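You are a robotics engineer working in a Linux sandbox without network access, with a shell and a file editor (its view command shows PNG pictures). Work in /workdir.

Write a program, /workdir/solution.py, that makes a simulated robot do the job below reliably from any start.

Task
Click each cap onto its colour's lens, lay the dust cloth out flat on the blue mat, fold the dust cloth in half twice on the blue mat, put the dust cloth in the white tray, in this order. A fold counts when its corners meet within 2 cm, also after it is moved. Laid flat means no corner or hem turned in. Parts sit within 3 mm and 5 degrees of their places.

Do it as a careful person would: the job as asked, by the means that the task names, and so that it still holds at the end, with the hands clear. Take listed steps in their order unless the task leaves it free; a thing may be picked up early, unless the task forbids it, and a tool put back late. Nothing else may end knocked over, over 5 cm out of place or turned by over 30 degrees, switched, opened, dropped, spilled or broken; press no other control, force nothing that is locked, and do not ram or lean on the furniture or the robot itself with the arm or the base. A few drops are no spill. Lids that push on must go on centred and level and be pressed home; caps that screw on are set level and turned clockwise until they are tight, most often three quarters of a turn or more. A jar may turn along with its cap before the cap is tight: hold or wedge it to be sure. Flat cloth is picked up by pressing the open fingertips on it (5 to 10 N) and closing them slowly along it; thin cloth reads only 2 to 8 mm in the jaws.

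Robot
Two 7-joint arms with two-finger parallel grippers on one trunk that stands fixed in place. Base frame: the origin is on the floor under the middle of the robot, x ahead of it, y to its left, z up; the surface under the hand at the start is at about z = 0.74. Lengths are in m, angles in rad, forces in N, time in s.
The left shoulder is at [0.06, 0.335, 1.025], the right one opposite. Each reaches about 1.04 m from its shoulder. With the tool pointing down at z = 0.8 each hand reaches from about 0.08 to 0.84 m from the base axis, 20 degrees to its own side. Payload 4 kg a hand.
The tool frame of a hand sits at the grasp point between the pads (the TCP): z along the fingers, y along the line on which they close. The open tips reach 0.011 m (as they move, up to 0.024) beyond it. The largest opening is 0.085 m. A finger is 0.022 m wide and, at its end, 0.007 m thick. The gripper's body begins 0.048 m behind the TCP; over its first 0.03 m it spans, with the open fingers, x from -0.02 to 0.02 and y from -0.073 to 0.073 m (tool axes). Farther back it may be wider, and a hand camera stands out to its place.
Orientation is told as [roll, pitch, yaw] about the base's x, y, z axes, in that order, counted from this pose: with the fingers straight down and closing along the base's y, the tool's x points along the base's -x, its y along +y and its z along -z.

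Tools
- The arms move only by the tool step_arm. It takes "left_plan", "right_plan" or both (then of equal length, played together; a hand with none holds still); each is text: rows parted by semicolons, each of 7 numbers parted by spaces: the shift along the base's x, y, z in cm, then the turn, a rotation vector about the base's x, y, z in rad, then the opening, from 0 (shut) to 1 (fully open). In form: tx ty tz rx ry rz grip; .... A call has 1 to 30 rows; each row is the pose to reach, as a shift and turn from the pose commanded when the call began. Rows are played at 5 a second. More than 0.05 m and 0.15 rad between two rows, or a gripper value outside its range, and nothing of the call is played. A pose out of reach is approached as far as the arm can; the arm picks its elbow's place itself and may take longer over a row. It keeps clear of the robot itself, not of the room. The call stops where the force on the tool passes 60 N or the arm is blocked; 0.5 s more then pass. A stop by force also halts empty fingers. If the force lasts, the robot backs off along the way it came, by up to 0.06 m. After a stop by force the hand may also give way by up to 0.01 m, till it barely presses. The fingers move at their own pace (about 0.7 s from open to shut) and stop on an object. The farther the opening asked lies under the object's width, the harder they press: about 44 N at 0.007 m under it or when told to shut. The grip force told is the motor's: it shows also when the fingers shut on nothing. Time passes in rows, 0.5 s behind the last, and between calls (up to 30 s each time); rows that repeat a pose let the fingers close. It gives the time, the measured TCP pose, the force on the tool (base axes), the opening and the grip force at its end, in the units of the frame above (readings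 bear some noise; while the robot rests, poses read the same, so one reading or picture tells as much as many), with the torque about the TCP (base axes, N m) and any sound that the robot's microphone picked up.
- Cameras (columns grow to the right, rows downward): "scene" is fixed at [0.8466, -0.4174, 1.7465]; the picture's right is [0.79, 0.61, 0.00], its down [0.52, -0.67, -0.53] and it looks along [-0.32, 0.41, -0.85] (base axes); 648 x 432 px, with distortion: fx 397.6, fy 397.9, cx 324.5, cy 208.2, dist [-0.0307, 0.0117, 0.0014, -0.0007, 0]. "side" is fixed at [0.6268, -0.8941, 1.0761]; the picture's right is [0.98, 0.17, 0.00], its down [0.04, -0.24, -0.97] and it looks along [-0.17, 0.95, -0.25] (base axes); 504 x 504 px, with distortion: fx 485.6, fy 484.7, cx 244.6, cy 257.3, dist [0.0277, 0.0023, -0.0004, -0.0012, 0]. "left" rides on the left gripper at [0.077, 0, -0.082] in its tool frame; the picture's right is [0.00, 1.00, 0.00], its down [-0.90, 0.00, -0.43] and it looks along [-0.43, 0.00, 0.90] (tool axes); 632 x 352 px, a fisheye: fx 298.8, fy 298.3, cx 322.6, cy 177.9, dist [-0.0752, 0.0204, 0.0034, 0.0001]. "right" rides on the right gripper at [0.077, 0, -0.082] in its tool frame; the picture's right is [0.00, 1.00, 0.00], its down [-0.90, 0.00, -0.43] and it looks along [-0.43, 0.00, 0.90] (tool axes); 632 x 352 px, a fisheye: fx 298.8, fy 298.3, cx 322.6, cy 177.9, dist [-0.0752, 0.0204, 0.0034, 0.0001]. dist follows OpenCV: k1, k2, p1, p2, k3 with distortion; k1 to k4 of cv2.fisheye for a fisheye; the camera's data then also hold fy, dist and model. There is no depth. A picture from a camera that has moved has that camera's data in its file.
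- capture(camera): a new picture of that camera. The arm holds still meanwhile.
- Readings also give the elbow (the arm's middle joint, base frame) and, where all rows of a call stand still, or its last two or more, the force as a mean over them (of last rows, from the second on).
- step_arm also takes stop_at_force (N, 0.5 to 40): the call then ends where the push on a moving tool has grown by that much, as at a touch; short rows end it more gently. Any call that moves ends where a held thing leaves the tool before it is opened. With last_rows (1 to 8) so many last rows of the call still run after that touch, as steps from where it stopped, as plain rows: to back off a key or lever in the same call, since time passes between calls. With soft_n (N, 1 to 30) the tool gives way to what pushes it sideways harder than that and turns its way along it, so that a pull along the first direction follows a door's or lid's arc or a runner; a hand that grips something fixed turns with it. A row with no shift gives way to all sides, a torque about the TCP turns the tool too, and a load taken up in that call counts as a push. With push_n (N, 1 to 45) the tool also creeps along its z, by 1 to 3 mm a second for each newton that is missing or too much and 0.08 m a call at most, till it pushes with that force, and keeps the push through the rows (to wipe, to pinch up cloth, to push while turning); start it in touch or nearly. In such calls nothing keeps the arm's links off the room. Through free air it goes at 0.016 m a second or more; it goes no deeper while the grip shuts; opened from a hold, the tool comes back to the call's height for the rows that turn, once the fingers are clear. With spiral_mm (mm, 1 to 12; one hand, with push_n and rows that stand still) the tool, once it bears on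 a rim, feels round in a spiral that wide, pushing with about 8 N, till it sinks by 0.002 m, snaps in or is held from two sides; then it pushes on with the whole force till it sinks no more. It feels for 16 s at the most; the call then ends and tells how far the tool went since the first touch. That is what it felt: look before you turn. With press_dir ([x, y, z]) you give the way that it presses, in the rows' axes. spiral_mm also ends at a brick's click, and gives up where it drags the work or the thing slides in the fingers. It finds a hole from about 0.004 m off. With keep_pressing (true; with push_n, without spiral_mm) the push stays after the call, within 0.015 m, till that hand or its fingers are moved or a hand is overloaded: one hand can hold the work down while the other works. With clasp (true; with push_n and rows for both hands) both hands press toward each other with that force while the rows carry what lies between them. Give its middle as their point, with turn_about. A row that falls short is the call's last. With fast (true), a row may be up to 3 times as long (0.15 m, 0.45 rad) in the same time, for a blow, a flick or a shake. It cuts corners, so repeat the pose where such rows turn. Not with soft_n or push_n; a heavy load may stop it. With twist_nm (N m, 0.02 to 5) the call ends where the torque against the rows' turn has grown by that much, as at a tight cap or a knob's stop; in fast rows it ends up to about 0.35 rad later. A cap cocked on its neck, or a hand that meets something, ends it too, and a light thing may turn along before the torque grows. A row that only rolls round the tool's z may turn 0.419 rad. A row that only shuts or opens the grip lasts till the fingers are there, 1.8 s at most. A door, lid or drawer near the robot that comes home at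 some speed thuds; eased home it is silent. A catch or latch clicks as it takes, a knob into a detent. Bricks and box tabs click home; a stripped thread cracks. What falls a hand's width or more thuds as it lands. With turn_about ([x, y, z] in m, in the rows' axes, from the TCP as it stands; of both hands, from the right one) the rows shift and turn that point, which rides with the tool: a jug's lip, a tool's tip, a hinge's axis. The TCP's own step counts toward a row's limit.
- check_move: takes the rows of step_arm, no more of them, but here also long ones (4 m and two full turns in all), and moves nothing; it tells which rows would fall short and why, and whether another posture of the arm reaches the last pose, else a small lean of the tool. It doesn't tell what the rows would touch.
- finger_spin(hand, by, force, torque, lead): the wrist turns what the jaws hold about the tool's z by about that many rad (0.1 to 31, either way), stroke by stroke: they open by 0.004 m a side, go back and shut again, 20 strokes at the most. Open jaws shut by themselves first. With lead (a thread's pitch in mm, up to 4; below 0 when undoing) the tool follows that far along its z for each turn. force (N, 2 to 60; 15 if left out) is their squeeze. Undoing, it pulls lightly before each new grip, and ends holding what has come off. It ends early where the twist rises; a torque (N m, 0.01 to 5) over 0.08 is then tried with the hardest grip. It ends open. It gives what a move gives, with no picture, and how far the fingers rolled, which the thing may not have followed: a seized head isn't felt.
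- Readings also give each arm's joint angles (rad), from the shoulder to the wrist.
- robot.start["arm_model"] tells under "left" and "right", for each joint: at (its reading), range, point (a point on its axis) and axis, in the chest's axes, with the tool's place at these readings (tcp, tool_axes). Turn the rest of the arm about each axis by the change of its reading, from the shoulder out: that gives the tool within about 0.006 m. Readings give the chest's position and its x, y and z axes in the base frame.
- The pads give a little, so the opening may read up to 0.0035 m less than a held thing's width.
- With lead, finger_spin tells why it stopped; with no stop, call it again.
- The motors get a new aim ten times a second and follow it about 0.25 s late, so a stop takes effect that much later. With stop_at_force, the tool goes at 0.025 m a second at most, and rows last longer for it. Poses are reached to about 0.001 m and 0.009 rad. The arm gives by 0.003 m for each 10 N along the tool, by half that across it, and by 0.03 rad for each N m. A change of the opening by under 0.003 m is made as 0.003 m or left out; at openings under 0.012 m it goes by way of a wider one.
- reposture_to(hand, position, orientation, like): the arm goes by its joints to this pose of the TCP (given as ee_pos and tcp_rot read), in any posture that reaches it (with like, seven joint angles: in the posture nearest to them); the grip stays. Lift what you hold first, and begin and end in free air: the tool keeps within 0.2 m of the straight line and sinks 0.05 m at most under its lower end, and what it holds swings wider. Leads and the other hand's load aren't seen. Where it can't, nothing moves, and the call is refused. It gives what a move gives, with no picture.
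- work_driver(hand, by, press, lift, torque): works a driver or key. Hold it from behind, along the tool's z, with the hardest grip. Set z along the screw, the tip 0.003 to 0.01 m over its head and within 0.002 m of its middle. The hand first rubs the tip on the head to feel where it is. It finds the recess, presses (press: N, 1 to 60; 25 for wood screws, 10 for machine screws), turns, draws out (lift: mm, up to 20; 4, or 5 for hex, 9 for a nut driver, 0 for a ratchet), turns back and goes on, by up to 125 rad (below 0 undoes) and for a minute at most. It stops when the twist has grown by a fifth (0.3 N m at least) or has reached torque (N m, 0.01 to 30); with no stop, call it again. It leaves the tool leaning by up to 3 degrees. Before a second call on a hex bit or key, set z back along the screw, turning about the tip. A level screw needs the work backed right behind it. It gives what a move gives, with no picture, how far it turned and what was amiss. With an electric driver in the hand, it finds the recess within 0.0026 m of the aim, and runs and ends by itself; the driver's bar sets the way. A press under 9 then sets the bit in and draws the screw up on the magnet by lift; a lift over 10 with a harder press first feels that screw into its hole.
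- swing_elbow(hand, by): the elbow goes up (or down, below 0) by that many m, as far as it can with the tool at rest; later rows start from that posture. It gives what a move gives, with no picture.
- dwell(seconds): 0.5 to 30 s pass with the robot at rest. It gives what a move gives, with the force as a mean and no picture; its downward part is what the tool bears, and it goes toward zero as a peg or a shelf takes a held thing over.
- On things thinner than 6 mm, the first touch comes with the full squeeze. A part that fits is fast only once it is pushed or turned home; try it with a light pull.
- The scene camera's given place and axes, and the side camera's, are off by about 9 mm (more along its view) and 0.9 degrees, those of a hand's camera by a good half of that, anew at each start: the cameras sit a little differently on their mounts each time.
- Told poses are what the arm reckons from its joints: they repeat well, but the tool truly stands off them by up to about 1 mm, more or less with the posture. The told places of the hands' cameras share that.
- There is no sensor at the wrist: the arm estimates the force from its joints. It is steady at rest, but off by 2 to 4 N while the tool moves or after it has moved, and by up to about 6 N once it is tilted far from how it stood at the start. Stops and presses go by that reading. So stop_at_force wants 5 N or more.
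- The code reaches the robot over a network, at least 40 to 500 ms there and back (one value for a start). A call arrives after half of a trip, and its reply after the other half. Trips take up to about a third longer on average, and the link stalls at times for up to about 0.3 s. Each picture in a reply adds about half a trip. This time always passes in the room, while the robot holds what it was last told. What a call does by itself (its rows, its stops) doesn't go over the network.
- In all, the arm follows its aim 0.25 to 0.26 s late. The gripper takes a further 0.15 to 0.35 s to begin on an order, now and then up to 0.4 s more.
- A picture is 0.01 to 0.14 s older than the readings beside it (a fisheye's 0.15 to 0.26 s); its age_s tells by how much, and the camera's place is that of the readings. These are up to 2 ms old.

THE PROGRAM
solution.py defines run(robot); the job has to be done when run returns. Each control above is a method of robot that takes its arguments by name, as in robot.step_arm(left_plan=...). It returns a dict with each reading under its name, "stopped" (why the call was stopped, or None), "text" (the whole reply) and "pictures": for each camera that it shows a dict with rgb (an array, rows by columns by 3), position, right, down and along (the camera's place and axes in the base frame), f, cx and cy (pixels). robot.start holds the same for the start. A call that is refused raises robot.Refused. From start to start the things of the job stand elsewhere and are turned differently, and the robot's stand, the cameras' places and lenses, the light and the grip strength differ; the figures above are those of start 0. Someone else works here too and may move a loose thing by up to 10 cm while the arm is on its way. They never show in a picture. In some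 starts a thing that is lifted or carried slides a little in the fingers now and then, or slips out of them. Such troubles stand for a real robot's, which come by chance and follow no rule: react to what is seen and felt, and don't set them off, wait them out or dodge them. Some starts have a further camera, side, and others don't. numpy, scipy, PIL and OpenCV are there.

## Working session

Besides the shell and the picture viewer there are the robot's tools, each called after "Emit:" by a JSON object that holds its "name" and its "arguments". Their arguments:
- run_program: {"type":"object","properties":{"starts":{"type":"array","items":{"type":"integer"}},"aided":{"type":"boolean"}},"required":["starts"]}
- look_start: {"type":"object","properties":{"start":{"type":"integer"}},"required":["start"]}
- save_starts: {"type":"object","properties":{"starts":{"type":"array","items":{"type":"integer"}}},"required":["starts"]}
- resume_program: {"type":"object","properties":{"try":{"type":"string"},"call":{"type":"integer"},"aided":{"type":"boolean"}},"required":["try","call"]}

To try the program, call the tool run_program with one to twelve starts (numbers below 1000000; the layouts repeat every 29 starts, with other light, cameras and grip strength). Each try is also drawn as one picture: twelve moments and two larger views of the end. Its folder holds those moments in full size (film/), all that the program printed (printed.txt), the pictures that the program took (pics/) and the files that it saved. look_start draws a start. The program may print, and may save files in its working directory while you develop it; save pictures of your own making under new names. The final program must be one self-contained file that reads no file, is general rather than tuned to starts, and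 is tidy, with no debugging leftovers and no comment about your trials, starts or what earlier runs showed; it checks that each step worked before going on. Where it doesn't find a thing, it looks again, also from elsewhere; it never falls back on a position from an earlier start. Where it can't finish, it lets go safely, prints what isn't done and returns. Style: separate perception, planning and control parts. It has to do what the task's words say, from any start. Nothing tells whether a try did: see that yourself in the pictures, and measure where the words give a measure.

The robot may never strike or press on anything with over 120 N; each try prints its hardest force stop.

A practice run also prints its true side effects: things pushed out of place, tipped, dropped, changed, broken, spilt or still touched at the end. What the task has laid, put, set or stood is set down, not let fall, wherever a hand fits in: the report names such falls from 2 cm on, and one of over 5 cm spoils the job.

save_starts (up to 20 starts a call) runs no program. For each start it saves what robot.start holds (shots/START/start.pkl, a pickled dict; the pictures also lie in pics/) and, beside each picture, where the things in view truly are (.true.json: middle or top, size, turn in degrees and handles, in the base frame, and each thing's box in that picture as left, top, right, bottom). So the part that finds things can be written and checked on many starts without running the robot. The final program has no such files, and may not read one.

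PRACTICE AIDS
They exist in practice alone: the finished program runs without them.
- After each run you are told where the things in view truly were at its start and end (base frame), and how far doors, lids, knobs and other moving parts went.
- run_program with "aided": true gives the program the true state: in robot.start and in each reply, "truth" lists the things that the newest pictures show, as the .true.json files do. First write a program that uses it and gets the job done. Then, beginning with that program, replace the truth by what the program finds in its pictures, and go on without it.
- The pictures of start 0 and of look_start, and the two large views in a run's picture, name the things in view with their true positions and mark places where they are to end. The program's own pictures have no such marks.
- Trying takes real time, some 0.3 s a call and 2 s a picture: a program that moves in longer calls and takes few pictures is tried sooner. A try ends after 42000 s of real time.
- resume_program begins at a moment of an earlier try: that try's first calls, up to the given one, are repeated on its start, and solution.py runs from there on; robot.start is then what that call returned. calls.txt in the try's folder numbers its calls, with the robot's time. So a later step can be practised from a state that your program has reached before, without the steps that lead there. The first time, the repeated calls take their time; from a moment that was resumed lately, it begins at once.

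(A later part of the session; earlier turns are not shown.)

```bash
cd /workdir; cat src/30_arms.py src/35_site.py src/60_run.py src/90_dev.py; cat exp/full.py exp/a3.py; cat mk.sh final.sh
```

```text
# ---------------------------------------------------------------------------
# Control: the arms
# ---------------------------------------------------------------------------

EMPTY_WIDTH = 0.001
USUAL_POSTURE = (0, 0.5, 0, 1.4, 0, 1.3, 0)
WRIST_BENT_BACK = (0.8, 0.7, -0.6, 2.0, -1.2, -1.0, -0.9)


class Arms:
    """Plays absolute poses on the robot and keeps its newest readings."""

    def __init__(self, robot):
        self.robot = robot
        self.reading = robot.start
        self.snaps = 0
        self.mounts = {hand: np.zeros(6) for hand in HANDS}
        self.gains = {hand: gain_for(robot.start["pictures"][hand]) for hand in HANDS}
        self.grip = {hand: min(1.0, robot.start[hand + "_width"] / FULL_OPENING) for hand in HANDS}

    def pose(self, hand):
        R = Rotation.from_euler("xyz", self.reading[hand + "_tcp_rot"]).as_matrix() @ TOOL_DOWN
        return Pose(np.array(self.reading[hand + "_ee_pos"], float), R, self.grip[hand])

    def poses(self):
        return {hand: self.pose(hand) for hand in HANDS}

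    def width(self, hand):
        return self.reading[hand + "_width"]

    def force(self, hand):  # DEV
        return np.array(self.reading[hand + "_force"], float)  # DEV
  # DEV
    def note(self, reading):
        self.reading = reading
        self.snaps += any(line.startswith("heard") and ("snap" in line or "click" in line)
                          for line in reading["text"].splitlines())
        return reading

    def holds(self, hand):
        return self.grip[hand] == 0 and self.width(hand) > EMPTY_WIDTH

    def send(self, rows, options):
        plans = {}
        for hand, poses in rows.items():
            now = self.pose(hand)
            plans[hand + "_plan"] = "; ".join(
                " ".join("%.4f" % value for value in [*(100 * (pose.p - now.p)), *turn_between(now.R, pose.R), pose.grip])
                for pose in poses)
        try:
            self.note(self.robot.step_arm(**plans, **options))
        except self.robot.Refused as refusal:
            raise Trouble(f"a move was refused: {refusal}") from refusal
        log_step(self, rows, options)  # DEV
        return self.reading["stopped"] or ""

    def play(self, rows, **options):
        """Plays rows of poses, a list for each hand, to their end or to a touch that the options wait for."""
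        count = max(len(poses) for poses in rows.values())
        rows = {hand: poses + poses[-1:] * (count - len(poses)) for hand, poses in rows.items()}
        gaps = [hand_gap(*(rows[hand][k] if hand in rows else self.pose(hand) for hand in HANDS)) for k in range(count)]
        if min(gaps) < min(0, hand_gap(*map(self.pose, HANDS)) - 0.002):
            raise Trouble("the hands would meet")
        first = 0
        while True:
            part = {hand: poses[first:first + 30] for hand, poses in rows.items()}
            stopped = self.send(part, options)
            last_row = re.search(r"in row (\d+)", stopped)
            played = int(last_row[1]) if last_row else min(30, count - first)
            self.grip.update({hand: poses[played - 1].grip for hand, poses in part.items()})
            missed = max(np.linalg.norm(self.pose(hand).p - poses[played - 1].p) for hand, poses in part.items())
            if "blocked" in stopped or "its limit" in stopped or "out of reach" in self.reading["text"] and missed > 0.008:
                raise Trouble("an arm could not go on")
            if first + played == count or stopped and "left the tool" not in stopped:
                return
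            first += max(played - 1, 1)

    def follow(self, ways, step=0.045, **options):
        """Moves through waypoints, each a dict of poses by hand. A shut hand opens before it moves on."""
        now = {hand: self.pose(hand) for way in ways for hand in way}
        rows = {hand: [] for hand in now}
        for way in ways:
            goal = {**now, **{hand: reachable(hand, pose) for hand, pose in way.items()}}
            opens = any(now[hand].grip == 0 < goal[hand].grip for hand in now)
            count = max(rows_between(now[hand], goal[hand], step) for hand in now)
            for hand in now:
                rows[hand] += [now[hand]._replace(grip=goal[hand].grip)] * opens
                rows[hand] += [between(now[hand], goal[hand], k / count) for k in range(1, count + 1)]
            now = goal
        self.play(rows, **options)

    def winding(self, hand):
        model = self.robot.start["arm_model"][hand]
        return np.pi + np.sign(np.dot(model["axis"][6], model["tool_axes"][2])) * self.reading[hand + "_joint angles"][6]

    def travel(self, goals, **options):
        """Moves through free air, rolling each wrist the way round that keeps it off its stop."""
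        goals, rolls = {hand: reachable(hand, goal) for hand, goal in goals.items()}, {}
        for hand, goal in goals.items():
            shortest = swing_and_roll(self.pose(hand).R, goal.R)[1]
            wound, wanted = self.winding(hand), winding(hand, goal)
            rolls[hand] = wanted - wound + wrap(shortest - wanted + wound)
            if abs(wrap(wanted)) < WRIST_SLACK and -WRIST_SLACK < wound + shortest < 2 * np.pi + 2 * WRIST_SLACK:
                rolls[hand] = shortest
        count = max(rows_between(self.pose(hand), goal, 0.045, rolls[hand]) for hand, goal in goals.items())
        self.play({hand: [between(self.pose(hand), goal, k / count, rolls[hand]) for k in range(1, count + 1)]
                   for hand, goal in goals.items()}, **options)

    def reposture(self, hand, goal, posture=USUAL_POSTURE):
        """Goes to a pose by the joints, so that shoulder and wrist end up bent the way round that a posture has them."""
        angles = Rotation.from_matrix(goal.R @ TOOL_DOWN).as_euler("xyz")
        try:
            self.note(self.robot.reposture_to(hand=hand, position=goal.p.tolist(), orientation=angles.tolist(), like=list(posture)))
        except self.robot.Refused:
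            log("straighten refused")  # DEV
            self.travel({hand: goal})
        log("straighten", self.reading["time_s"], str(self.reading[hand + "_joint angles"]))  # DEV

    def unflip(self, hand):
        """Turns a shoulder that stands bent over backward, and so near a joint's end, the usual way round."""
        first, second, third, *others = self.reading[hand + "_joint angles"]
        if second < 0:
            self.reposture(hand, self.pose(hand), (wrap(first + np.pi), -second, wrap(third + np.pi), *others))

    def view(self, hand, reading):
        return View(reading["pictures"][hand], self.mounts[hand], self.gains[hand])

    def look(self, *hands):
        """Pictures taken once the arms have come to rest."""
        self.note(self.robot.dwell(seconds=0.5))
        return [self.view(hand, self.robot.capture(camera=hand)) for hand in hands]

# ---------------------------------------------------------------------------
# Control: looking round
# ---------------------------------------------------------------------------

class Site:
    """The fixed things of the workplace, measured from several sides by both hand cameras."""

    def __init__(self, arms):
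        self.arms = arms
        self.views = {hand: [arms.view(hand, arms.robot.start)] for hand in HANDS}
        self.mat = self.first_sight_of_mat()
        self.visit(survey_poses(self.mat))
        self.mats = {hand: calibrate(self.views[hand], self.mat) for hand in HANDS}
        self.mat = Rectangle(*np.mean(list(self.mats.values()), 0))
        self.table_edge = self.find_table_edge()

    def visit(self, poses):
        """Takes a picture from each pose, in the order that rolls the wrists least."""
        ordered = {hand: sorted(stops, key=lambda pose: abs(winding(hand, pose) - self.arms.winding(hand)))
                   for hand, stops in poses.items()}
        for stop in zip(*ordered.values()):
            for hand in ordered:
                self.arms.unflip(hand)
            self.arms.travel(dict(zip(ordered, stop)))
            for hand, view in zip(ordered, self.arms.look(*ordered)):
                self.views[hand].append(view)

    def first_sight_of_mat(self):
        with suppress(Trouble):
            return rough_mat([self.views[hand][0] for hand in HANDS])
        self.visit({hand: [Pose(np.array([0.55, SIDE[hand] * 0.2, TABLE_Z + 0.36]), tool(SIDE[hand] * 0.4), 1)] for hand in HANDS})
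        return rough_mat([view for hand in HANDS for view in self.views[hand]])

    def find_table_edge(self):
        for height in (0.25, 0.18, None):
            for hand in HANDS[::-1]:
                if edge := table_front(self.views[hand], self.mats[hand]):
                    return edge
            if height:
                self.visit({hand: [front_pose(hand, self.mat, height)] for hand in HANDS})
        raise Trouble("the table's edge is not in sight")



# ---------------------------------------------------------------------------
# The job
# ---------------------------------------------------------------------------

def cap_lenses(arms, site):
    """Gives the colours that are left undone."""
    try:
        return Capping(arms, site).cap_all()
    except Trouble as trouble:
        print(f"caps: {trouble}")
        return CAP_COLOURS


def run(robot):
    arms = Arms(robot)
    try:
        site = Site(arms)
    except Trouble as trouble:
        print(f"Not done: any of the job, as {trouble}.")
        return
    save_site(arms, site)  # DEV
    undone = [f"the {colour} cap" for colour in cap_lenses(arms, site)]
    log("CAPS", undone, arms.reading["time_s"])  # DEV
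    undone += ClothWork(arms, site).finish()
    print(f"Not done: {', '.join(undone)}." if undone else "Done: the lenses are capped and the folded cloth is in the tray.")
    log("DONE", undone, arms.reading["time_s"])  # DEV

import time as _time
_T=[_time.time()]
QUIET=[True]
def log_step(A,rows,options):
    r=A.reading; gap=min(hand_gap(*[rows[h][k] if h in rows else A.pose(h) for h in HANDS]) for k in range(len(next(iter(rows.values())))))
    odd=['GAP %.3f'%gap]*(gap<0.015)+[l[:150] for l in r['text'].split('\n') if 'out of reach' in l or l.startswith('heard') and 'snap' not in l]
    for h in rows:
        j=r[h+'_joint angles']
        if j[1]<0.2 or abs(j[0])>1.8 or abs(j[6])>2.95: odd.append('%s joints %s'%(h,j))
    if QUIET[0] and not odd and (not r['stopped'] or 'spiral_mm' in options or 'left the tool' in r['stopped']): return
    log('  STEP t=%.1f'%r['time_s'],(r['stopped'] or '')[:110],odd or '',' | '.join('%s %s F%s w%.4f'%(h[0],r[h+'_ee_pos'],r[h+'_force'],r[h+'_width']) for h in rows))
def truth(r):
    return {t['name']:t for t in (r.get('truth') or [])}
def true_corners(A,show=True):
    c=truth(A.reading).get('dust cloth')
    if not c: return None
    k=np.array(c['own_corners'])
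    if show: print('  CLOTH',c['own_corners'],c['lies_open'],c['top_z'],{f'{i}{j}':int(round(1000*np.linalg.norm(k[i]-k[j]))) for i in range(4) for j in range(i)})
    return k
def pinch(A,tg,g0=0.55,force=7,n=10,shift=None,g1=0):
    A.follow([{h:tips_at(h,xy,0.035,R,g0) for h,(xy,R) in tg.items()},{h:tips_at(h,xy,0.002,R,g0) for h,(xy,R) in tg.items()}])
    rows={}
    for h in tg:
        p=A.pose(h); s=shift[h] if shift else np.zeros(3)
        rows[h]=[p]*2+[Pose(p.p+s*k/n,p.R,g0+(g1-g0)*k/n) for k in range(1,n+1)]+[Pose(p.p+s,p.R,g1)]
    return A.play(rows,push_n=force)
def chk(A,hand,poses):
    now=A.pose(hand)
    plan="; ".join(" ".join("%.4f"%v for v in [*(100*(p.p-now.p)),*turn_between(now.R,p.R),p.grip]) for p in poses)
    t=A.robot.check_move(**{hand+'_plan':plan})['text']
    return 'ok' if t.startswith('every') else t[26:200]
def lower_tip_at(p,R,grip):
    w=grip*FULL_OPENING; n=R[:,1]*np.sign(R[2,1])
    return Pose(np.array(p)+n*w/2-(TIP_AHEAD-0.013*grip**2)*R[:,2],R,grip)

np.set_printoptions(precision=4,suppress=True,legacy='1.25')
def _fmt(a):
    if isinstance(a,(float,np.floating)): return '%.4f'%a
    if isinstance(a,np.ndarray): return '['+' '.join('%.0f'%(1000*x) if abs(x)>0.02 else '%.1f'%(1000*x) for x in a.ravel())+']'
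    if isinstance(a,(tuple,list)): return '('+' '.join(_fmt(x) for x in a)+')'
    return str(a)
_LOG=[None]
def log(*a):
    if _LOG[0] is None: _LOG[0]=open('log.txt','w')
    _LOG[0].write(' '.join(_fmt(x) for x in a)+'\n'); _LOG[0].flush()
def true_cap(A,c):
    t=truth(A.reading).get(c+' lens cap'); return t and (np.array(t['centre']),t['tilt'])
def log_cloth(A,tag):
    c=truth(A.reading).get('dust cloth')
    if not c: return None
    k=np.array(c['own_corners']); d={f'{i}{j}':int(round(1000*np.linalg.norm(k[i]-k[j]))) for i in range(4) for j in range(i)}
    near=' '.join('%s:%d'%(a,b) for a,b in d.items() if b<100)
    log(' CLOTH',tag,'t%.0f'%A.reading['time_s'],*(k[:2] if near.count(':')>1 else k),near,'open %.2f'%c['lies_open'],'top %.3f'%c['top_z'])
    return k
def rel(A,hand,p):
    q=A.pose(hand); return (p-tips_of(q))@q.R
def rel_near(A,hand):
    k=true_corners(A,0)
    if k is None: return ''
    t=tips_of(A.pose(hand)); i=np.linalg.norm(k-t,axis=1).argmin(); return ('%s c%d w%.1f'%(hand[0],i,1000*A.width(hand)),rel(A,hand,k[i]))
def true_ends(A,hand):
    k=true_corners(A,0)
    if k is None: return ''
    t=tips_of(A.pose(hand)); i=np.argsort(np.abs(k[:,1]-t[1]))[:2]
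    return [rel(A,hand,k[j]) for j in i]
def save_site(A,S):
    import pickle
    pickle.dump(dict(gains=A.gains,mounts=A.mounts,mat=tuple(S.mat),mats={h:tuple(m) for h,m in S.mats.items()},edge=S.table_edge,model=A.robot.start['arm_model']),open('site.pkl','wb'))
def load_site(robot,name):
    import pickle
    d=pickle.load(open(f'/workdir/runs/{name}/site.pkl','rb')); robot.start['pictures']={h:dict(rgb=np.full((2,2,3),255)) for h in HANDS}; robot.start['arm_model']=d['model']
    A=Arms(robot); A.mounts=d['mounts']; A.gains=d.get('gains',A.gains); S=Site.__new__(Site); S.arms=A; S.mat=Rectangle(*d['mat']); S.mats={h:Rectangle(*m) for h,m in d['mats'].items()}; S.table_edge=d['edge']
    for h in HANDS:
        if A.width(h)<0.007: A.grip[h]=0
    return A,S
def resumed(robot):
    import glob,pickle,os
    t=robot.start['time_s']; p=np.array(robot.start['left_ee_pos'])
    found=[f for f in sorted(glob.glob('/workdir/runs/*_start*/site.pkl'))[-40:] if os.path.exists(f[:-8]+'calls.txt') and any(l.split()[3]=='dwell' and abs(float(l.split()[1])-t)<0.06 for l in open(f[:-8]+'calls.txt') if len(l.split())>3)
           and abs(pickle.load(open(f,'rb'))['mat'][1]-truth(robot.start)['blue mat']['top'][1])<0.01]
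    log('site',t,[f.split('/')[-2] for f in found]); A,S=load_site(robot,found[0].split('/')[-2]); save_site(A,S); return A,S
def variant(options):
    import os
    f='/workdir/exp/counter'; k=int(open(f).read()); open(f,'w').write(str(k+1)); v=options[k%len(options)]; log('VARIANT',k,v); return v
def log_stack(A,tag,lower):
    k=true_corners(A,0)
    if k is not None: log(' ',tag,*((k[:,:2]-lower.middle)@lower.axes.T))
def peek(A,hand,T,phi,elev=0.6,d=0.16):
    R=tool(phi,np.pi/2-elev-0.445); cam=np.array(T)-d*np.array([np.cos(elev)*np.cos(phi),np.cos(elev)*np.sin(phi),-np.sin(elev)])
    g=Pose(cam-R@[0.077,0,-0.082],R,1); up=g._replace(p=g.p+0.08*UP)
    A.travel({hand:up}); A.follow([{hand:g}]); v=A.look(hand)[0]; A.follow([{hand:up}]); return v
def gaps(A,tag,ref):
    k=true_corners(A,0)
    if k is None: return
    log('  ',tag,*((k[1:,:2]-k[0,:2])@Rectangle(0,0,ref,0,0).axes.T),'max %.0f'%(1000*np.linalg.norm(k[:,None]-k[None],axis=2).max()),'w%.1f'%(1000*A.width('left')))
def half_goal(S):
    o=np.array([S.table_edge-OVERHANG,min(0.15,S.mat.y+0.17)]); return Rectangle(*(o+HALF_SIZE*[0.5,-0.5]@Rectangle(0,0,FOLD_YAW,0,0).axes),FOLD_YAW,*HALF_SIZE)
CLOTH_TRIES=4
_run=run
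def run(robot):
    try: _run(robot)
    except Exception as e:
        import traceback; log('CRASH',traceback.format_exc()[-900:])
CLOTH_TRIES=1
def run(robot):
    try:
        A=Arms(robot); S=Site(A); save_site(A,S); W=ClothWork(A,S); DEBUG['lenient']=1
        log('DONE',W.finish())
    except Exception as e:
        import traceback; log('CRASH',traceback.format_exc()[-600:])
#!/bin/bash
# mk.sh exp.py : library + experiment -> solution.py
cd /workdir; cat src/[0-8]*.py src/90_dev.py $1 > solution.py; python3 -m py_compile solution.py
python3 dev/names.py solution.py | grep -v 'self in top\|self shoulder\|self barrel\|self band'
#!/bin/bash
# tidy build: no DEV lines, two blank lines between top-level parts
cd /workdir; python3 - <<'Q'
import glob,re
parts=[]
for f in sorted(glob.glob('src/[0-8]*.py')):
    t=''.join(l for l in open(f) if not l.rstrip().endswith('# DEV')).strip('\n'); parts.append(t)
s=re.sub(r'\n{4,}','\n\n\n','\n\n\n'.join(parts))+'\n'
assert not re.search(r'DEBUG|\blog\w*\(' ,s.replace('np.log(','')),re.findall(r'.*(?:DEBUG|\blog\w*\().*',s)
open('solution.py','w').write(s)
Q
python3 -m py_compile solution.py; python3 dev/names.py solution.py x; wc solution.py; awk 'length>135' solution.py | wc -l
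```

View /workdir/runs/167_start1007/film.png

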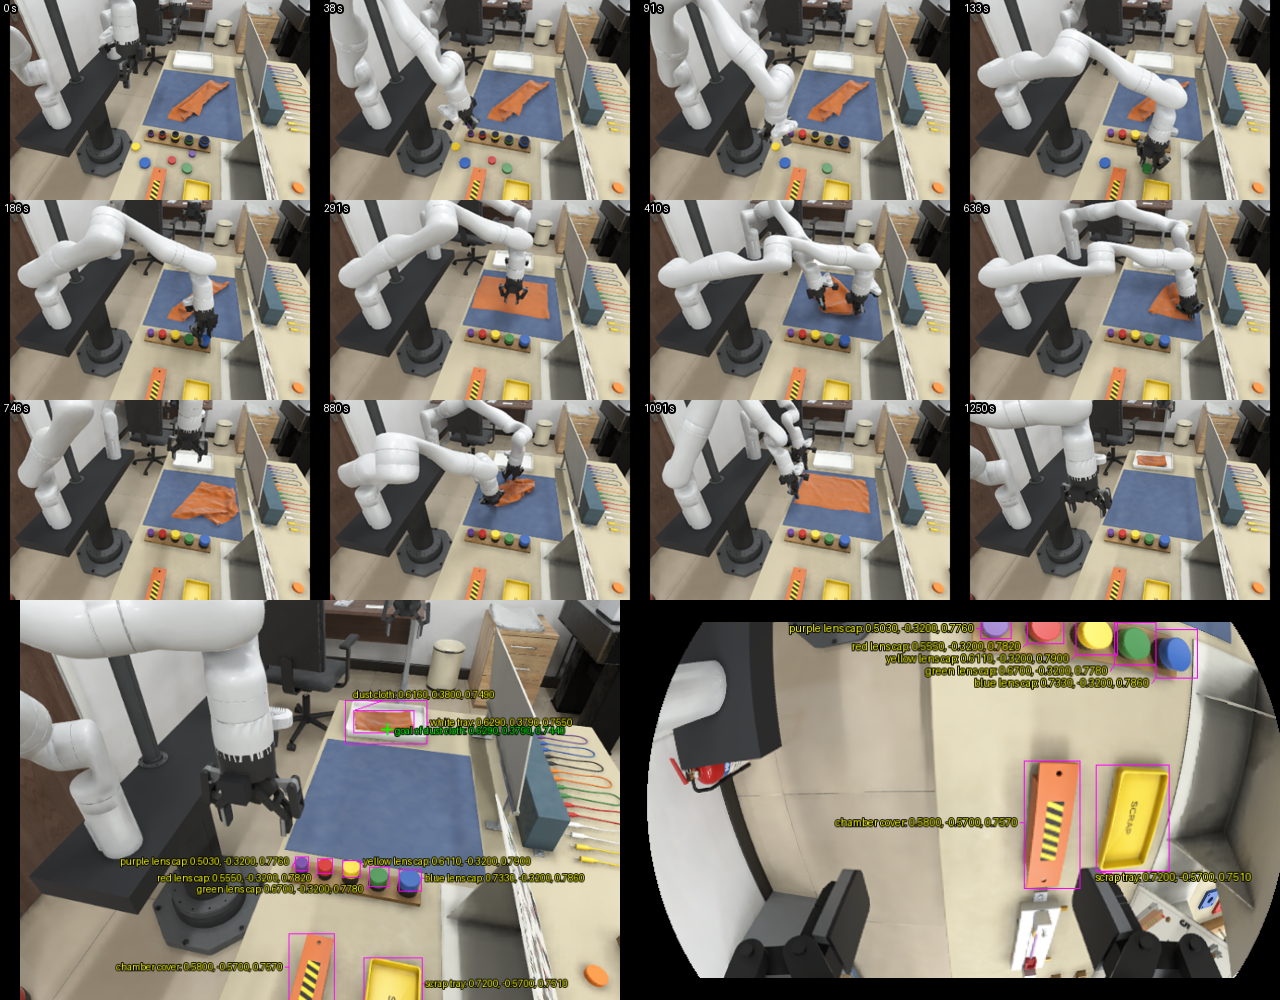

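```bash
cd /workdir; cat dev/lib.py; cat montage.py; cat pv.sh; grep -n capture runs/167_start1007/calls.txt | sed -n 1,200p | awk '{print $1,$2,$3,$4,$5}' | tr '\n' ';' | cut -c1-3000; ls runs/167_start1007/pics | grep png | tr '\n' ' ' | cut -c1-3000
```

```text
import sys,glob,json,pickle; sys.path.insert(0,'/workdir/dev'); sys.path.insert(0,'/workdir')
from cam import load; from layouts import things; from montage import montage
for _f in sorted(glob.glob('/workdir/src/[0-8]*.py')): exec(compile(open(_f).read(),_f,'exec'))
def files(r,call):
    """pictures taken by the captures that follow this dwell call"""
    r='/workdir/runs/'+r; L=[l.split() for l in open(r+'/calls.txt') if len(l.split())>3 and l.split()[0].isdigit()]
    caps=[int(l[0]) for l in L if l[3]=='capture']; fs=[f for f in sorted(glob.glob(r+'/pics/*.png')) if not f.split('/')[-1].startswith('000')]
    caps=caps[len(caps)-len(fs):]; out=[]; k=call+1
    while k in caps: out.append(fs[caps.index(k)]); k+=1
    return out
def views(r,call):
    d=pickle.load(open(f'/workdir/runs/{r}/site.pkl','rb'))
    return [View(load(f),d['mounts'][h:=f.split('_')[-1][:-4]],gain(r,h)) for f in files(r,call)],Rectangle(*d['mat'])
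def dwells(r):
    return [(int(l.split()[0]),float(l.split()[1])) for l in open(f'/workdir/runs/{r}/calls.txt') if len(l.split())>3 and l.split()[3]=='dwell']
def at(r,t): return min(dwells(r),key=lambda d:abs(d[1]-t))[0]
def crop(v,xy,h,size=330,z=0.748):
    P=v.project(np.array([[xy[0]+i*h,xy[1]+j*h,z] for i in(-1,1) for j in(-1,1)])); c=v.project(np.array([xy[0],xy[1],z])); n=int(np.ptp(P,axis=0).max())
    return cv2.resize(cv2.getRectSubPix(v.rgb[:,:,::-1].copy(),(n,n),tuple(map(float,c))),(size,size),interpolation=cv2.INTER_CUBIC)

def gain(r,h):
    try: return gain_for(load(f'/workdir/runs/{r}/pics/000_{h}.png'))
    except Exception: return 1.0
import sys, cv2, numpy as np
def montage(files, cols, out, scale=1.0, labels=None):
    ims=[]
    for i,f in enumerate(files):
        im=cv2.imread(f) if isinstance(f,str) else f
        if im is None: im=np.zeros((100,100,3),np.uint8)
        im=cv2.resize(im,None,fx=scale,fy=scale,interpolation=cv2.INTER_AREA if scale<1 else cv2.INTER_CUBIC)
        if labels: cv2.putText(im,str(labels[i]),(4,16),0,0.55,(0,255,255),2)
        ims.append(im)
    h=max(i.shape[0] for i in ims); w=max(i.shape[1] for i in ims)
    rows=(len(ims)+cols-1)//cols
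    M=np.zeros((rows*h,cols*w,3),np.uint8)
    for k,im in enumerate(ims):
        M[k//cols*h:k//cols*h+im.shape[0],k%cols*w:k%cols*w+im.shape[1]]=im
    cv2.imwrite(out,M)
if __name__=='__main__':
    cols=int(sys.argv[1]); scale=float(sys.argv[2]); out=sys.argv[3]; fs=sys.argv[4:]
    montage(fs,cols,out,scale,[f.split('/')[-1][:-4] if 'shots' not in f else f.split('/')[1] for f in fs])
#!/bin/bash
# montage of a run's own pictures: pv.sh run [cols] [scale] [pattern]
d=$(ls -d runs/$1* | tail -1)
python3 montage.py ${2:-3} ${3:-1} v/m1.png $(ls $d/pics/*.png | grep -v /000_ | grep -E "${4:-.}")
3:3 4.1 s capture ;4:4 4.4 s capture ;7:7 8.8 s capture ;8:8 9.2 s capture ;11:11 13.8 s capture ;12:12 14.2 s capture ;15:15 18.9 s capture ;16:16 19.2 s capture ;21:21 30.5 s capture ;24:24 33.5 s capture ;28:28 38.2 s capture ;34:34 46.8 s capture ;39:39 56.7 s capture ;42:42 59.7 s capture ;46:46 64.0 s capture ;58:58 88.5 s capture ;63:63 95.2 s capture ;66:66 98.8 s capture ;70:70 103.3 s capture ;82:82 122.3 s capture ;87:87 131.1 s capture ;90:90 134.6 s capture ;94:94 139.6 s capture ;106:106 163.0 s capture ;111:111 170.4 s capture ;114:114 174.2 s capture ;118:118 181.2 s capture ;130:130 202.6 s capture ;134:134 210.5 s capture ;135:135 210.8 s capture ;138:138 215.8 s capture ;142:142 222.1 s capture ;148:148 231.4 s capture ;152:152 237.4 s capture ;163:163 271.9 s capture ;164:164 272.2 s capture ;172:172 287.3 s capture ;173:173 287.7 s capture ;177:177 294.7 s capture ;178:178 295.0 s capture ;182:182 305.3 s capture ;183:183 305.7 s capture ;190:190 321.9 s capture ;198:198 344.0 s capture ;199:199 344.3 s capture ;204:204 353.0 s capture ;212:212 376.1 s capture ;213:213 376.4 s capture ;216:216 380.9 s capture ;220:220 386.9 s capture ;226:226 396.8 s capture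 ;230:230 403.3 s capture ;241:241 431.6 s capture ;242:242 431.9 s capture ;247:247 442.8 s capture ;255:255 464.1 s capture ;256:256 464.4 s capture ;260:260 471.1 s capture ;264:264 477.7 s capture ;270:270 492.7 s capture ;274:274 499.4 s capture ;285:285 531.7 s capture ;286:286 532.1 s capture ;289:289 536.1 s capture ;293:293 542.8 s capture ;299:299 555.3 s capture ;303:303 560.9 s capture ;314:314 586.5 s capture ;315:315 586.8 s capture ;319:319 592.5 s capture ;323:323 598.5 s capture ;329:329 610.3 s capture ;333:333 616.2 s capture ;344:344 646.5 s capture ;345:345 646.8 s capture ;350:350 655.5 s capture ;358:358 678.8 s capture ;359:359 679.1 s capture ;363:363 687.2 s capture ;367:367 693.2 s capture ;373:373 702.7 s capture ;377:377 713.0 s capture ;388:388 742.8 s capture ;389:389 743.1 s capture ;394:394 752.6 s capture ;404:404 775.2 s capture ;405:405 775.6 s capture ;410:410 785.3 s capture ;418:418 809.3 s capture ;419:419 809.7 s capture ;423:423 818.3 s capture ;427:427 824.2 s capture ;433:433 834.1 s capture ;440:440 852.6 s capture ;441:441 853.0 s capture ;444:444 856.4 s capture ;448:448 862.4 s capture ;454:454 875.4 s capture ;458:458 881.3 s capture ;469:469 914.8 s capture ;470:470 915.1 s capture ;474:474 923.6 s capture ;478:478 929.5 s capture ;486:486 941.6 s capture ;490:490 947.6 s capture ;496:496 965.2 s capture ;504:504 996.5 s capture ;505:505 996.8 s capture ;509:509 1004.7 s capture ;513:513 1010.6 s capture ;519:519 1019.5 s capture ;523:523 1029.0 s capture ;531:531 1040.5 s capture ;535:535 1047.0 s capture ;546:546 1081.2 s capture ;547:547 1081.5 s capture ;555:555 1096.4 s capture ;556:556 1096.7 s capture ;564:564 1112.7 s capture ;565:565 1113.1 s capture ;569:569 1120.2 s capture ;570:570 1120.5 s capture ;574:574 1130
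000_left.png 000_right.png 000_scene.png 000_side.png 003_left.png 004_right.png 008_left.png 009_right.png 013_left.png 014_right.png 018_left.png 019_right.png 025_right.png 029_right.png 034_right.png 041_right.png 047_right.png 051_right.png 056_right.png 071_right.png 077_right.png 081_right.png 086_right.png 100_right.png 106_right.png 110_right.png 114_right.png 129_right.png 135_right.png 138_right.png 143_right.png 157_right.png 162_left.png 163_right.png 166_right.png 171_right.png 177_left.png 182_left.png 195_left.png 196_right.png 205_left.png 206_right.png 211_left.png 212_right.png 216_left.png 217_right.png 225_right.png 234_left.png 235_right.png 241_right.png 250_left.png 251_right.png 254_right.png 259_right.png 265_left.png 269_left.png 282_left.png 283_right.png 288_left.png 297_left.png 298_right.png 302_right.png 306_right.png 313_left.png 317_left.png 329_left.png 330_right.png 333_right.png 338_right.png 344_left.png 348_left.png 360_left.png 361_right.png 365_right.png 370_right.png 376_left.png 380_left.png 392_left.png 393_right.png 398_right.png 407_left.png 408_right.png 412_right.png 416_right.png 422_left.png 427_left.png 438_left.png 439_right.png 445_right.png 455_left.png 456_right.png 461_left.png 470_left.png 471_right.png 475_right.png 479_right.png 486_left.png 493_left.png 494_right.png 497_right.png 501_right.png 507_left.png 512_left.png 523_left.png 524_right.png 528_right.png 533_right.png 541_right.png 545_right.png 551_left.png 560_left.png 561_right.png 565_right.png 569_right.png 575_left.png 579_left.png 588_left.png 592_left.png 603_left.png 604_right.png 613_left.png 614_right.png 622_left.png 623_right.png 627_left.png 628_right.png 632_left.png 633_right.png 640_right.png 649_left.png 650_right.png 653_left.png 654_right.png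 661_left.png 662_right.png 666_left.png 671_left.png 680_left.png 687_left.png 
```

```bash
cd /workdir; P=runs/167_start1007/pics; python3 montage.py 3 0.75 v/m1.png $P/{195_left,196_right,205_left,206_right,211_left,212_right,216_left,217_right,225_right,234_left,235_right}.png
```

```text
(no output)
```

View /workdir/v/m1.png

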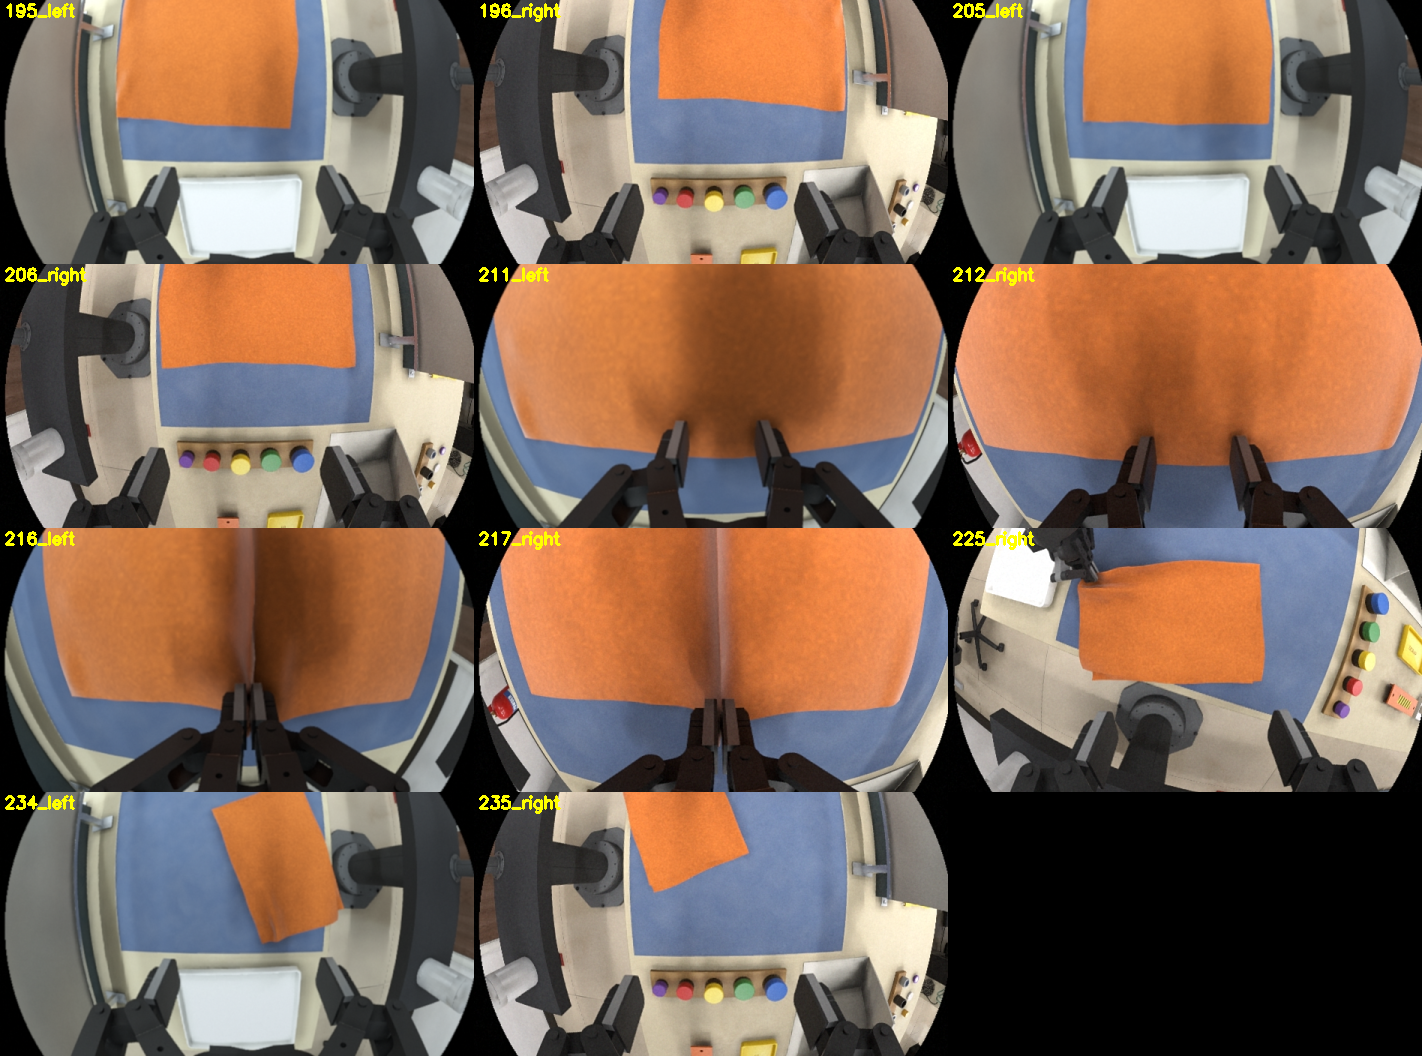

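```bash
cd /workdir; python3 - <<'Q'
import cv2,numpy as np
P='runs/167_start1007/pics/'
a=cv2.imread(P+'225_right.png')[10:240,130:450]; b=cv2.imread(P+'640_right.png')[10:240,130:450]
c=cv2.imread(P+'234_left.png')[0:230,220:540]; d=cv2.imread(P+'687_left.png')[50:280,160:480]
M=np.vstack([np.hstack([a,b]),np.hstack([c,d])]); cv2.imwrite('v/a.png',cv2.resize(M,None,fx=2.2,fy=2.2,interpolation=cv2.INTER_CUBIC))
Q
sed -n 184,200p runs/167_start1007/calls.txt | cut -c1-200
```

```text
184 310.4 s step_arm
185 313.7 s step_arm
186 315.9 s step_arm
187 317.2 s step_arm
188 320.5 s step_arm
189 321.7 s dwell
190 321.9 s capture
191 325.2 s step_arm
192 326.5 s step_arm
193 328.1 s step_arm
194 333.8 s reposture_to
195 340.1 s reposture_to
196 342.6 s step_arm
197 343.8 s dwell
198 344.0 s capture
199 344.3 s capture
200 346.9 s step_arm
```

View /workdir/v/a.png

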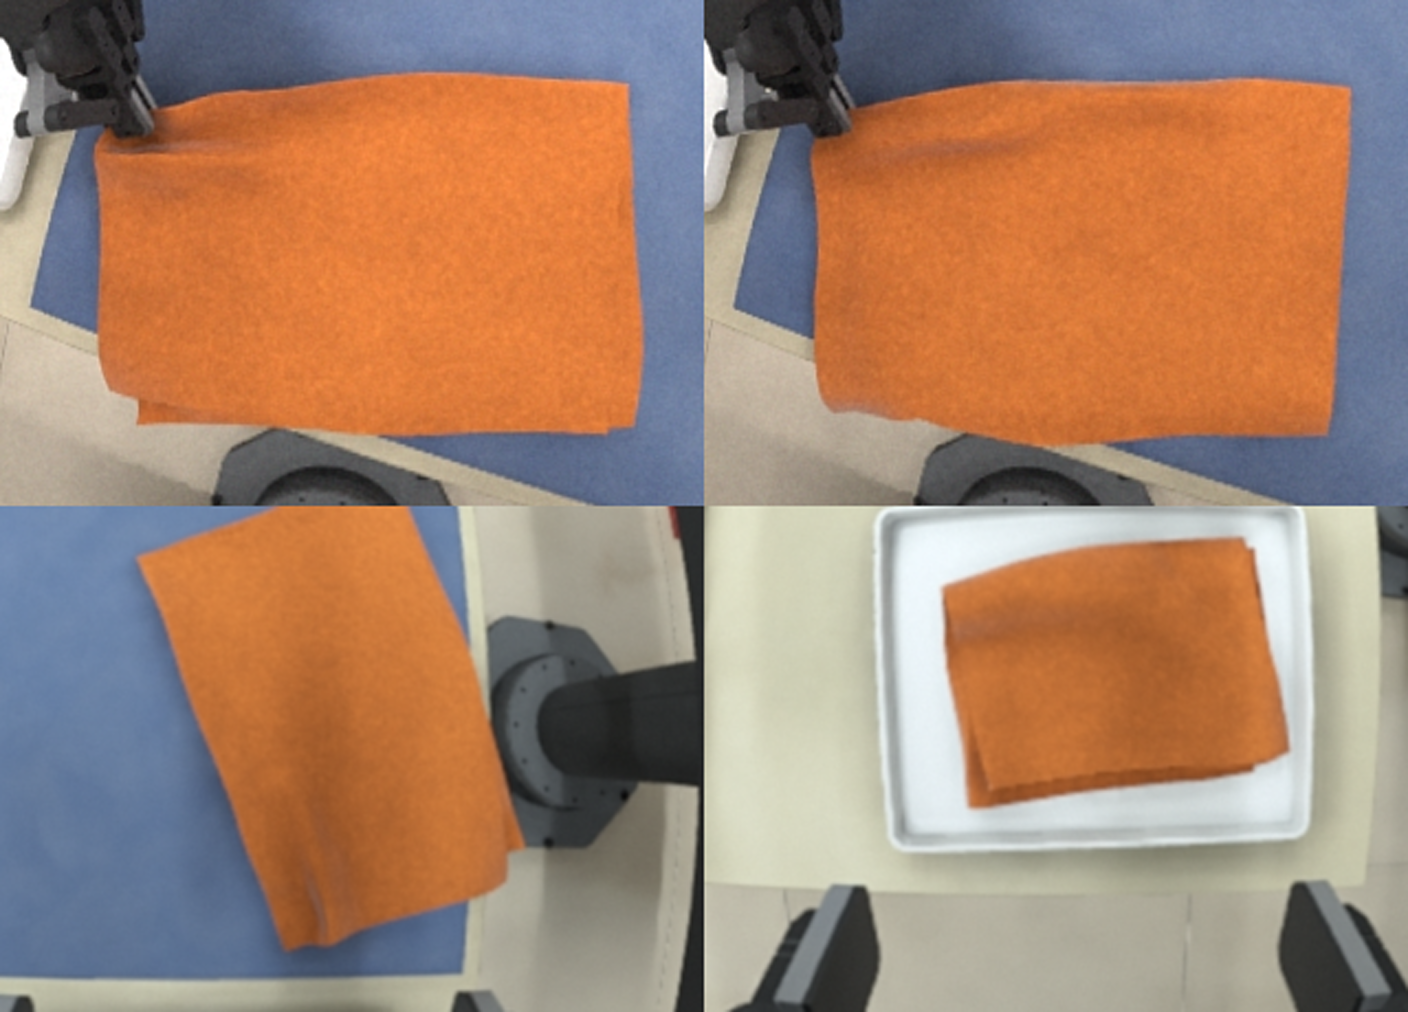

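```bash
cd /workdir; P=runs/167_start1007/pics; python3 montage.py 3 0.75 v/m1.png $P/{649_left,650_right,653_left,654_right,661_left,662_right,666_left,671_left,680_left,687_left}.png; tail -50 runs/167_start1007/calls.txt | tr '\n' ';'
```

```text
579 1142.9 s step_arm;580 1146.0 s step_arm;581 1147.2 s dwell;582 1147.4 s capture;583 1154.4 s reposture_to;584 1156.7 s step_arm;585 1160.4 s step_arm;586 1167.3 s step_arm;587 1171.7 s step_arm;588 1173.2 s step_arm;589 1174.4 s dwell;590 1174.6 s capture;591 1175.0 s capture;592 1177.0 s step_arm;593 1178.2 s dwell;594 1178.4 s capture;595 1178.8 s capture;596 1180.8 s step_arm;597 1182.5 s step_arm;598 1184.4 s step_arm;599 1185.6 s step_arm;600 1188.9 s step_arm;601 1190.1 s dwell;602 1190.3 s capture;603 1190.7 s capture;604 1193.1 s step_arm;605 1196.0 s step_arm;606 1197.2 s dwell;607 1197.4 s capture;608 1198.6 s step_arm;609 1204.8 s step_arm;610 1207.4 s step_arm;611 1208.7 s dwell;612 1208.9 s capture;613 1215.6 s step_arm;614 1217.5 s step_arm;615 1221.8 s step_arm;616 1224.1 s step_arm;617 1228.2 s step_arm;618 1234.3 s step_arm;619 1235.6 s dwell;620 1235.8 s capture;621 1240.4 s step_arm;622 1242.1 s step_arm;623 1243.3 s step_arm;624 1244.2 s step_arm;625 1246.8 s step_arm;626 1248.0 s dwell;627 1248.3 s capture;628 1249.4 s step_arm;
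```

View /workdir/v/m1.png

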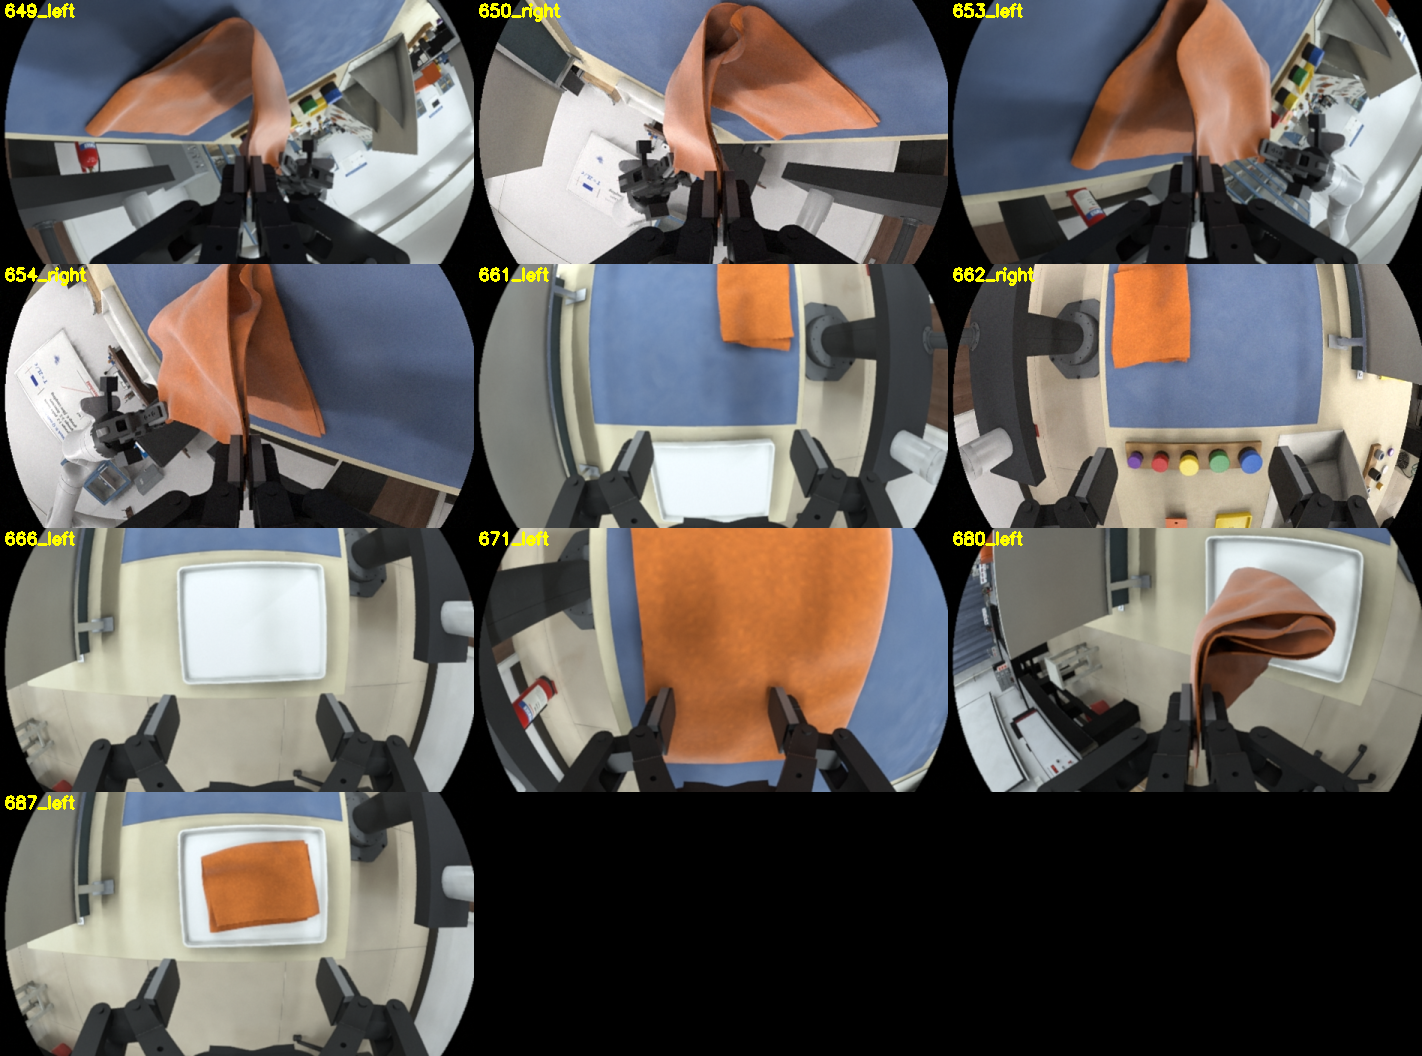

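```bash
cd /workdir; P=runs/167_start1010/pics; ls $P | grep png | tail -22 | tr '\n' ' '; python3 montage.py 3 0.75 v/m1.png $(ls $P/*.png | tail -15); tail -62 runs/167_start1010/calls.txt | tr '\n' ';'
```

```text
196_right.png 205_left.png 206_right.png 210_left.png 211_right.png 216_left.png 217_right.png 225_right.png 234_left.png 235_right.png 238_left.png 239_right.png 247_left.png 248_right.png 252_left.png 257_left.png 271_left.png 272_right.png 276_left.png 281_left.png 290_left.png 298_left.png 197 355.7 s dwell;198 355.8 s capture;199 356.1 s capture;200 357.7 s step_arm;201 358.9 s dwell;202 359.1 s capture;203 359.3 s capture;204 361.3 s step_arm;205 363.2 s step_arm;206 365.1 s step_arm;207 366.3 s step_arm;208 369.6 s step_arm;209 370.8 s dwell;210 371.0 s capture;211 371.2 s capture;212 374.0 s step_arm;213 376.5 s step_arm;214 377.6 s dwell;215 377.8 s capture;216 378.9 s step_arm;217 384.4 s step_arm;218 386.9 s step_arm;219 388.1 s dwell;220 388.2 s capture;221 394.9 s step_arm;222 395.9 s step_arm;223 400.0 s step_arm;224 404.2 s step_arm;225 408.8 s step_arm;226 410.3 s step_arm;227 412.8 s step_arm;228 414.4 s reposture_to;229 421.5 s reposture_to;230 424.7 s step_arm;231 425.9 s dwell;232 426.1 s capture;233 426.4 s capture;234 429.7 s step_arm;235 431.8 s step_arm;236 433.0 s dwell;237 433.1 s capture;238 435.0 s step_arm;239 439.0 s step_arm;240 441.6 s step_arm;241 442.7 s dwell;242 442.9 s capture;243 449.5 s step_arm;244 450.6 s step_arm;245 453.9 s step_arm;246 456.2 s step_arm;247 460.2 s step_arm;248 466.3 s step_arm;249 467.5 s dwell;250 467.7 s capture;251 472.2 s step_arm;252 474.0 s step_arm;253 475.1 s step_arm;254 476.0 s step_arm;255 478.6 s step_arm;256 479.8 s dwell;257 480.0 s capture;258 481.1 s step_arm;
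```

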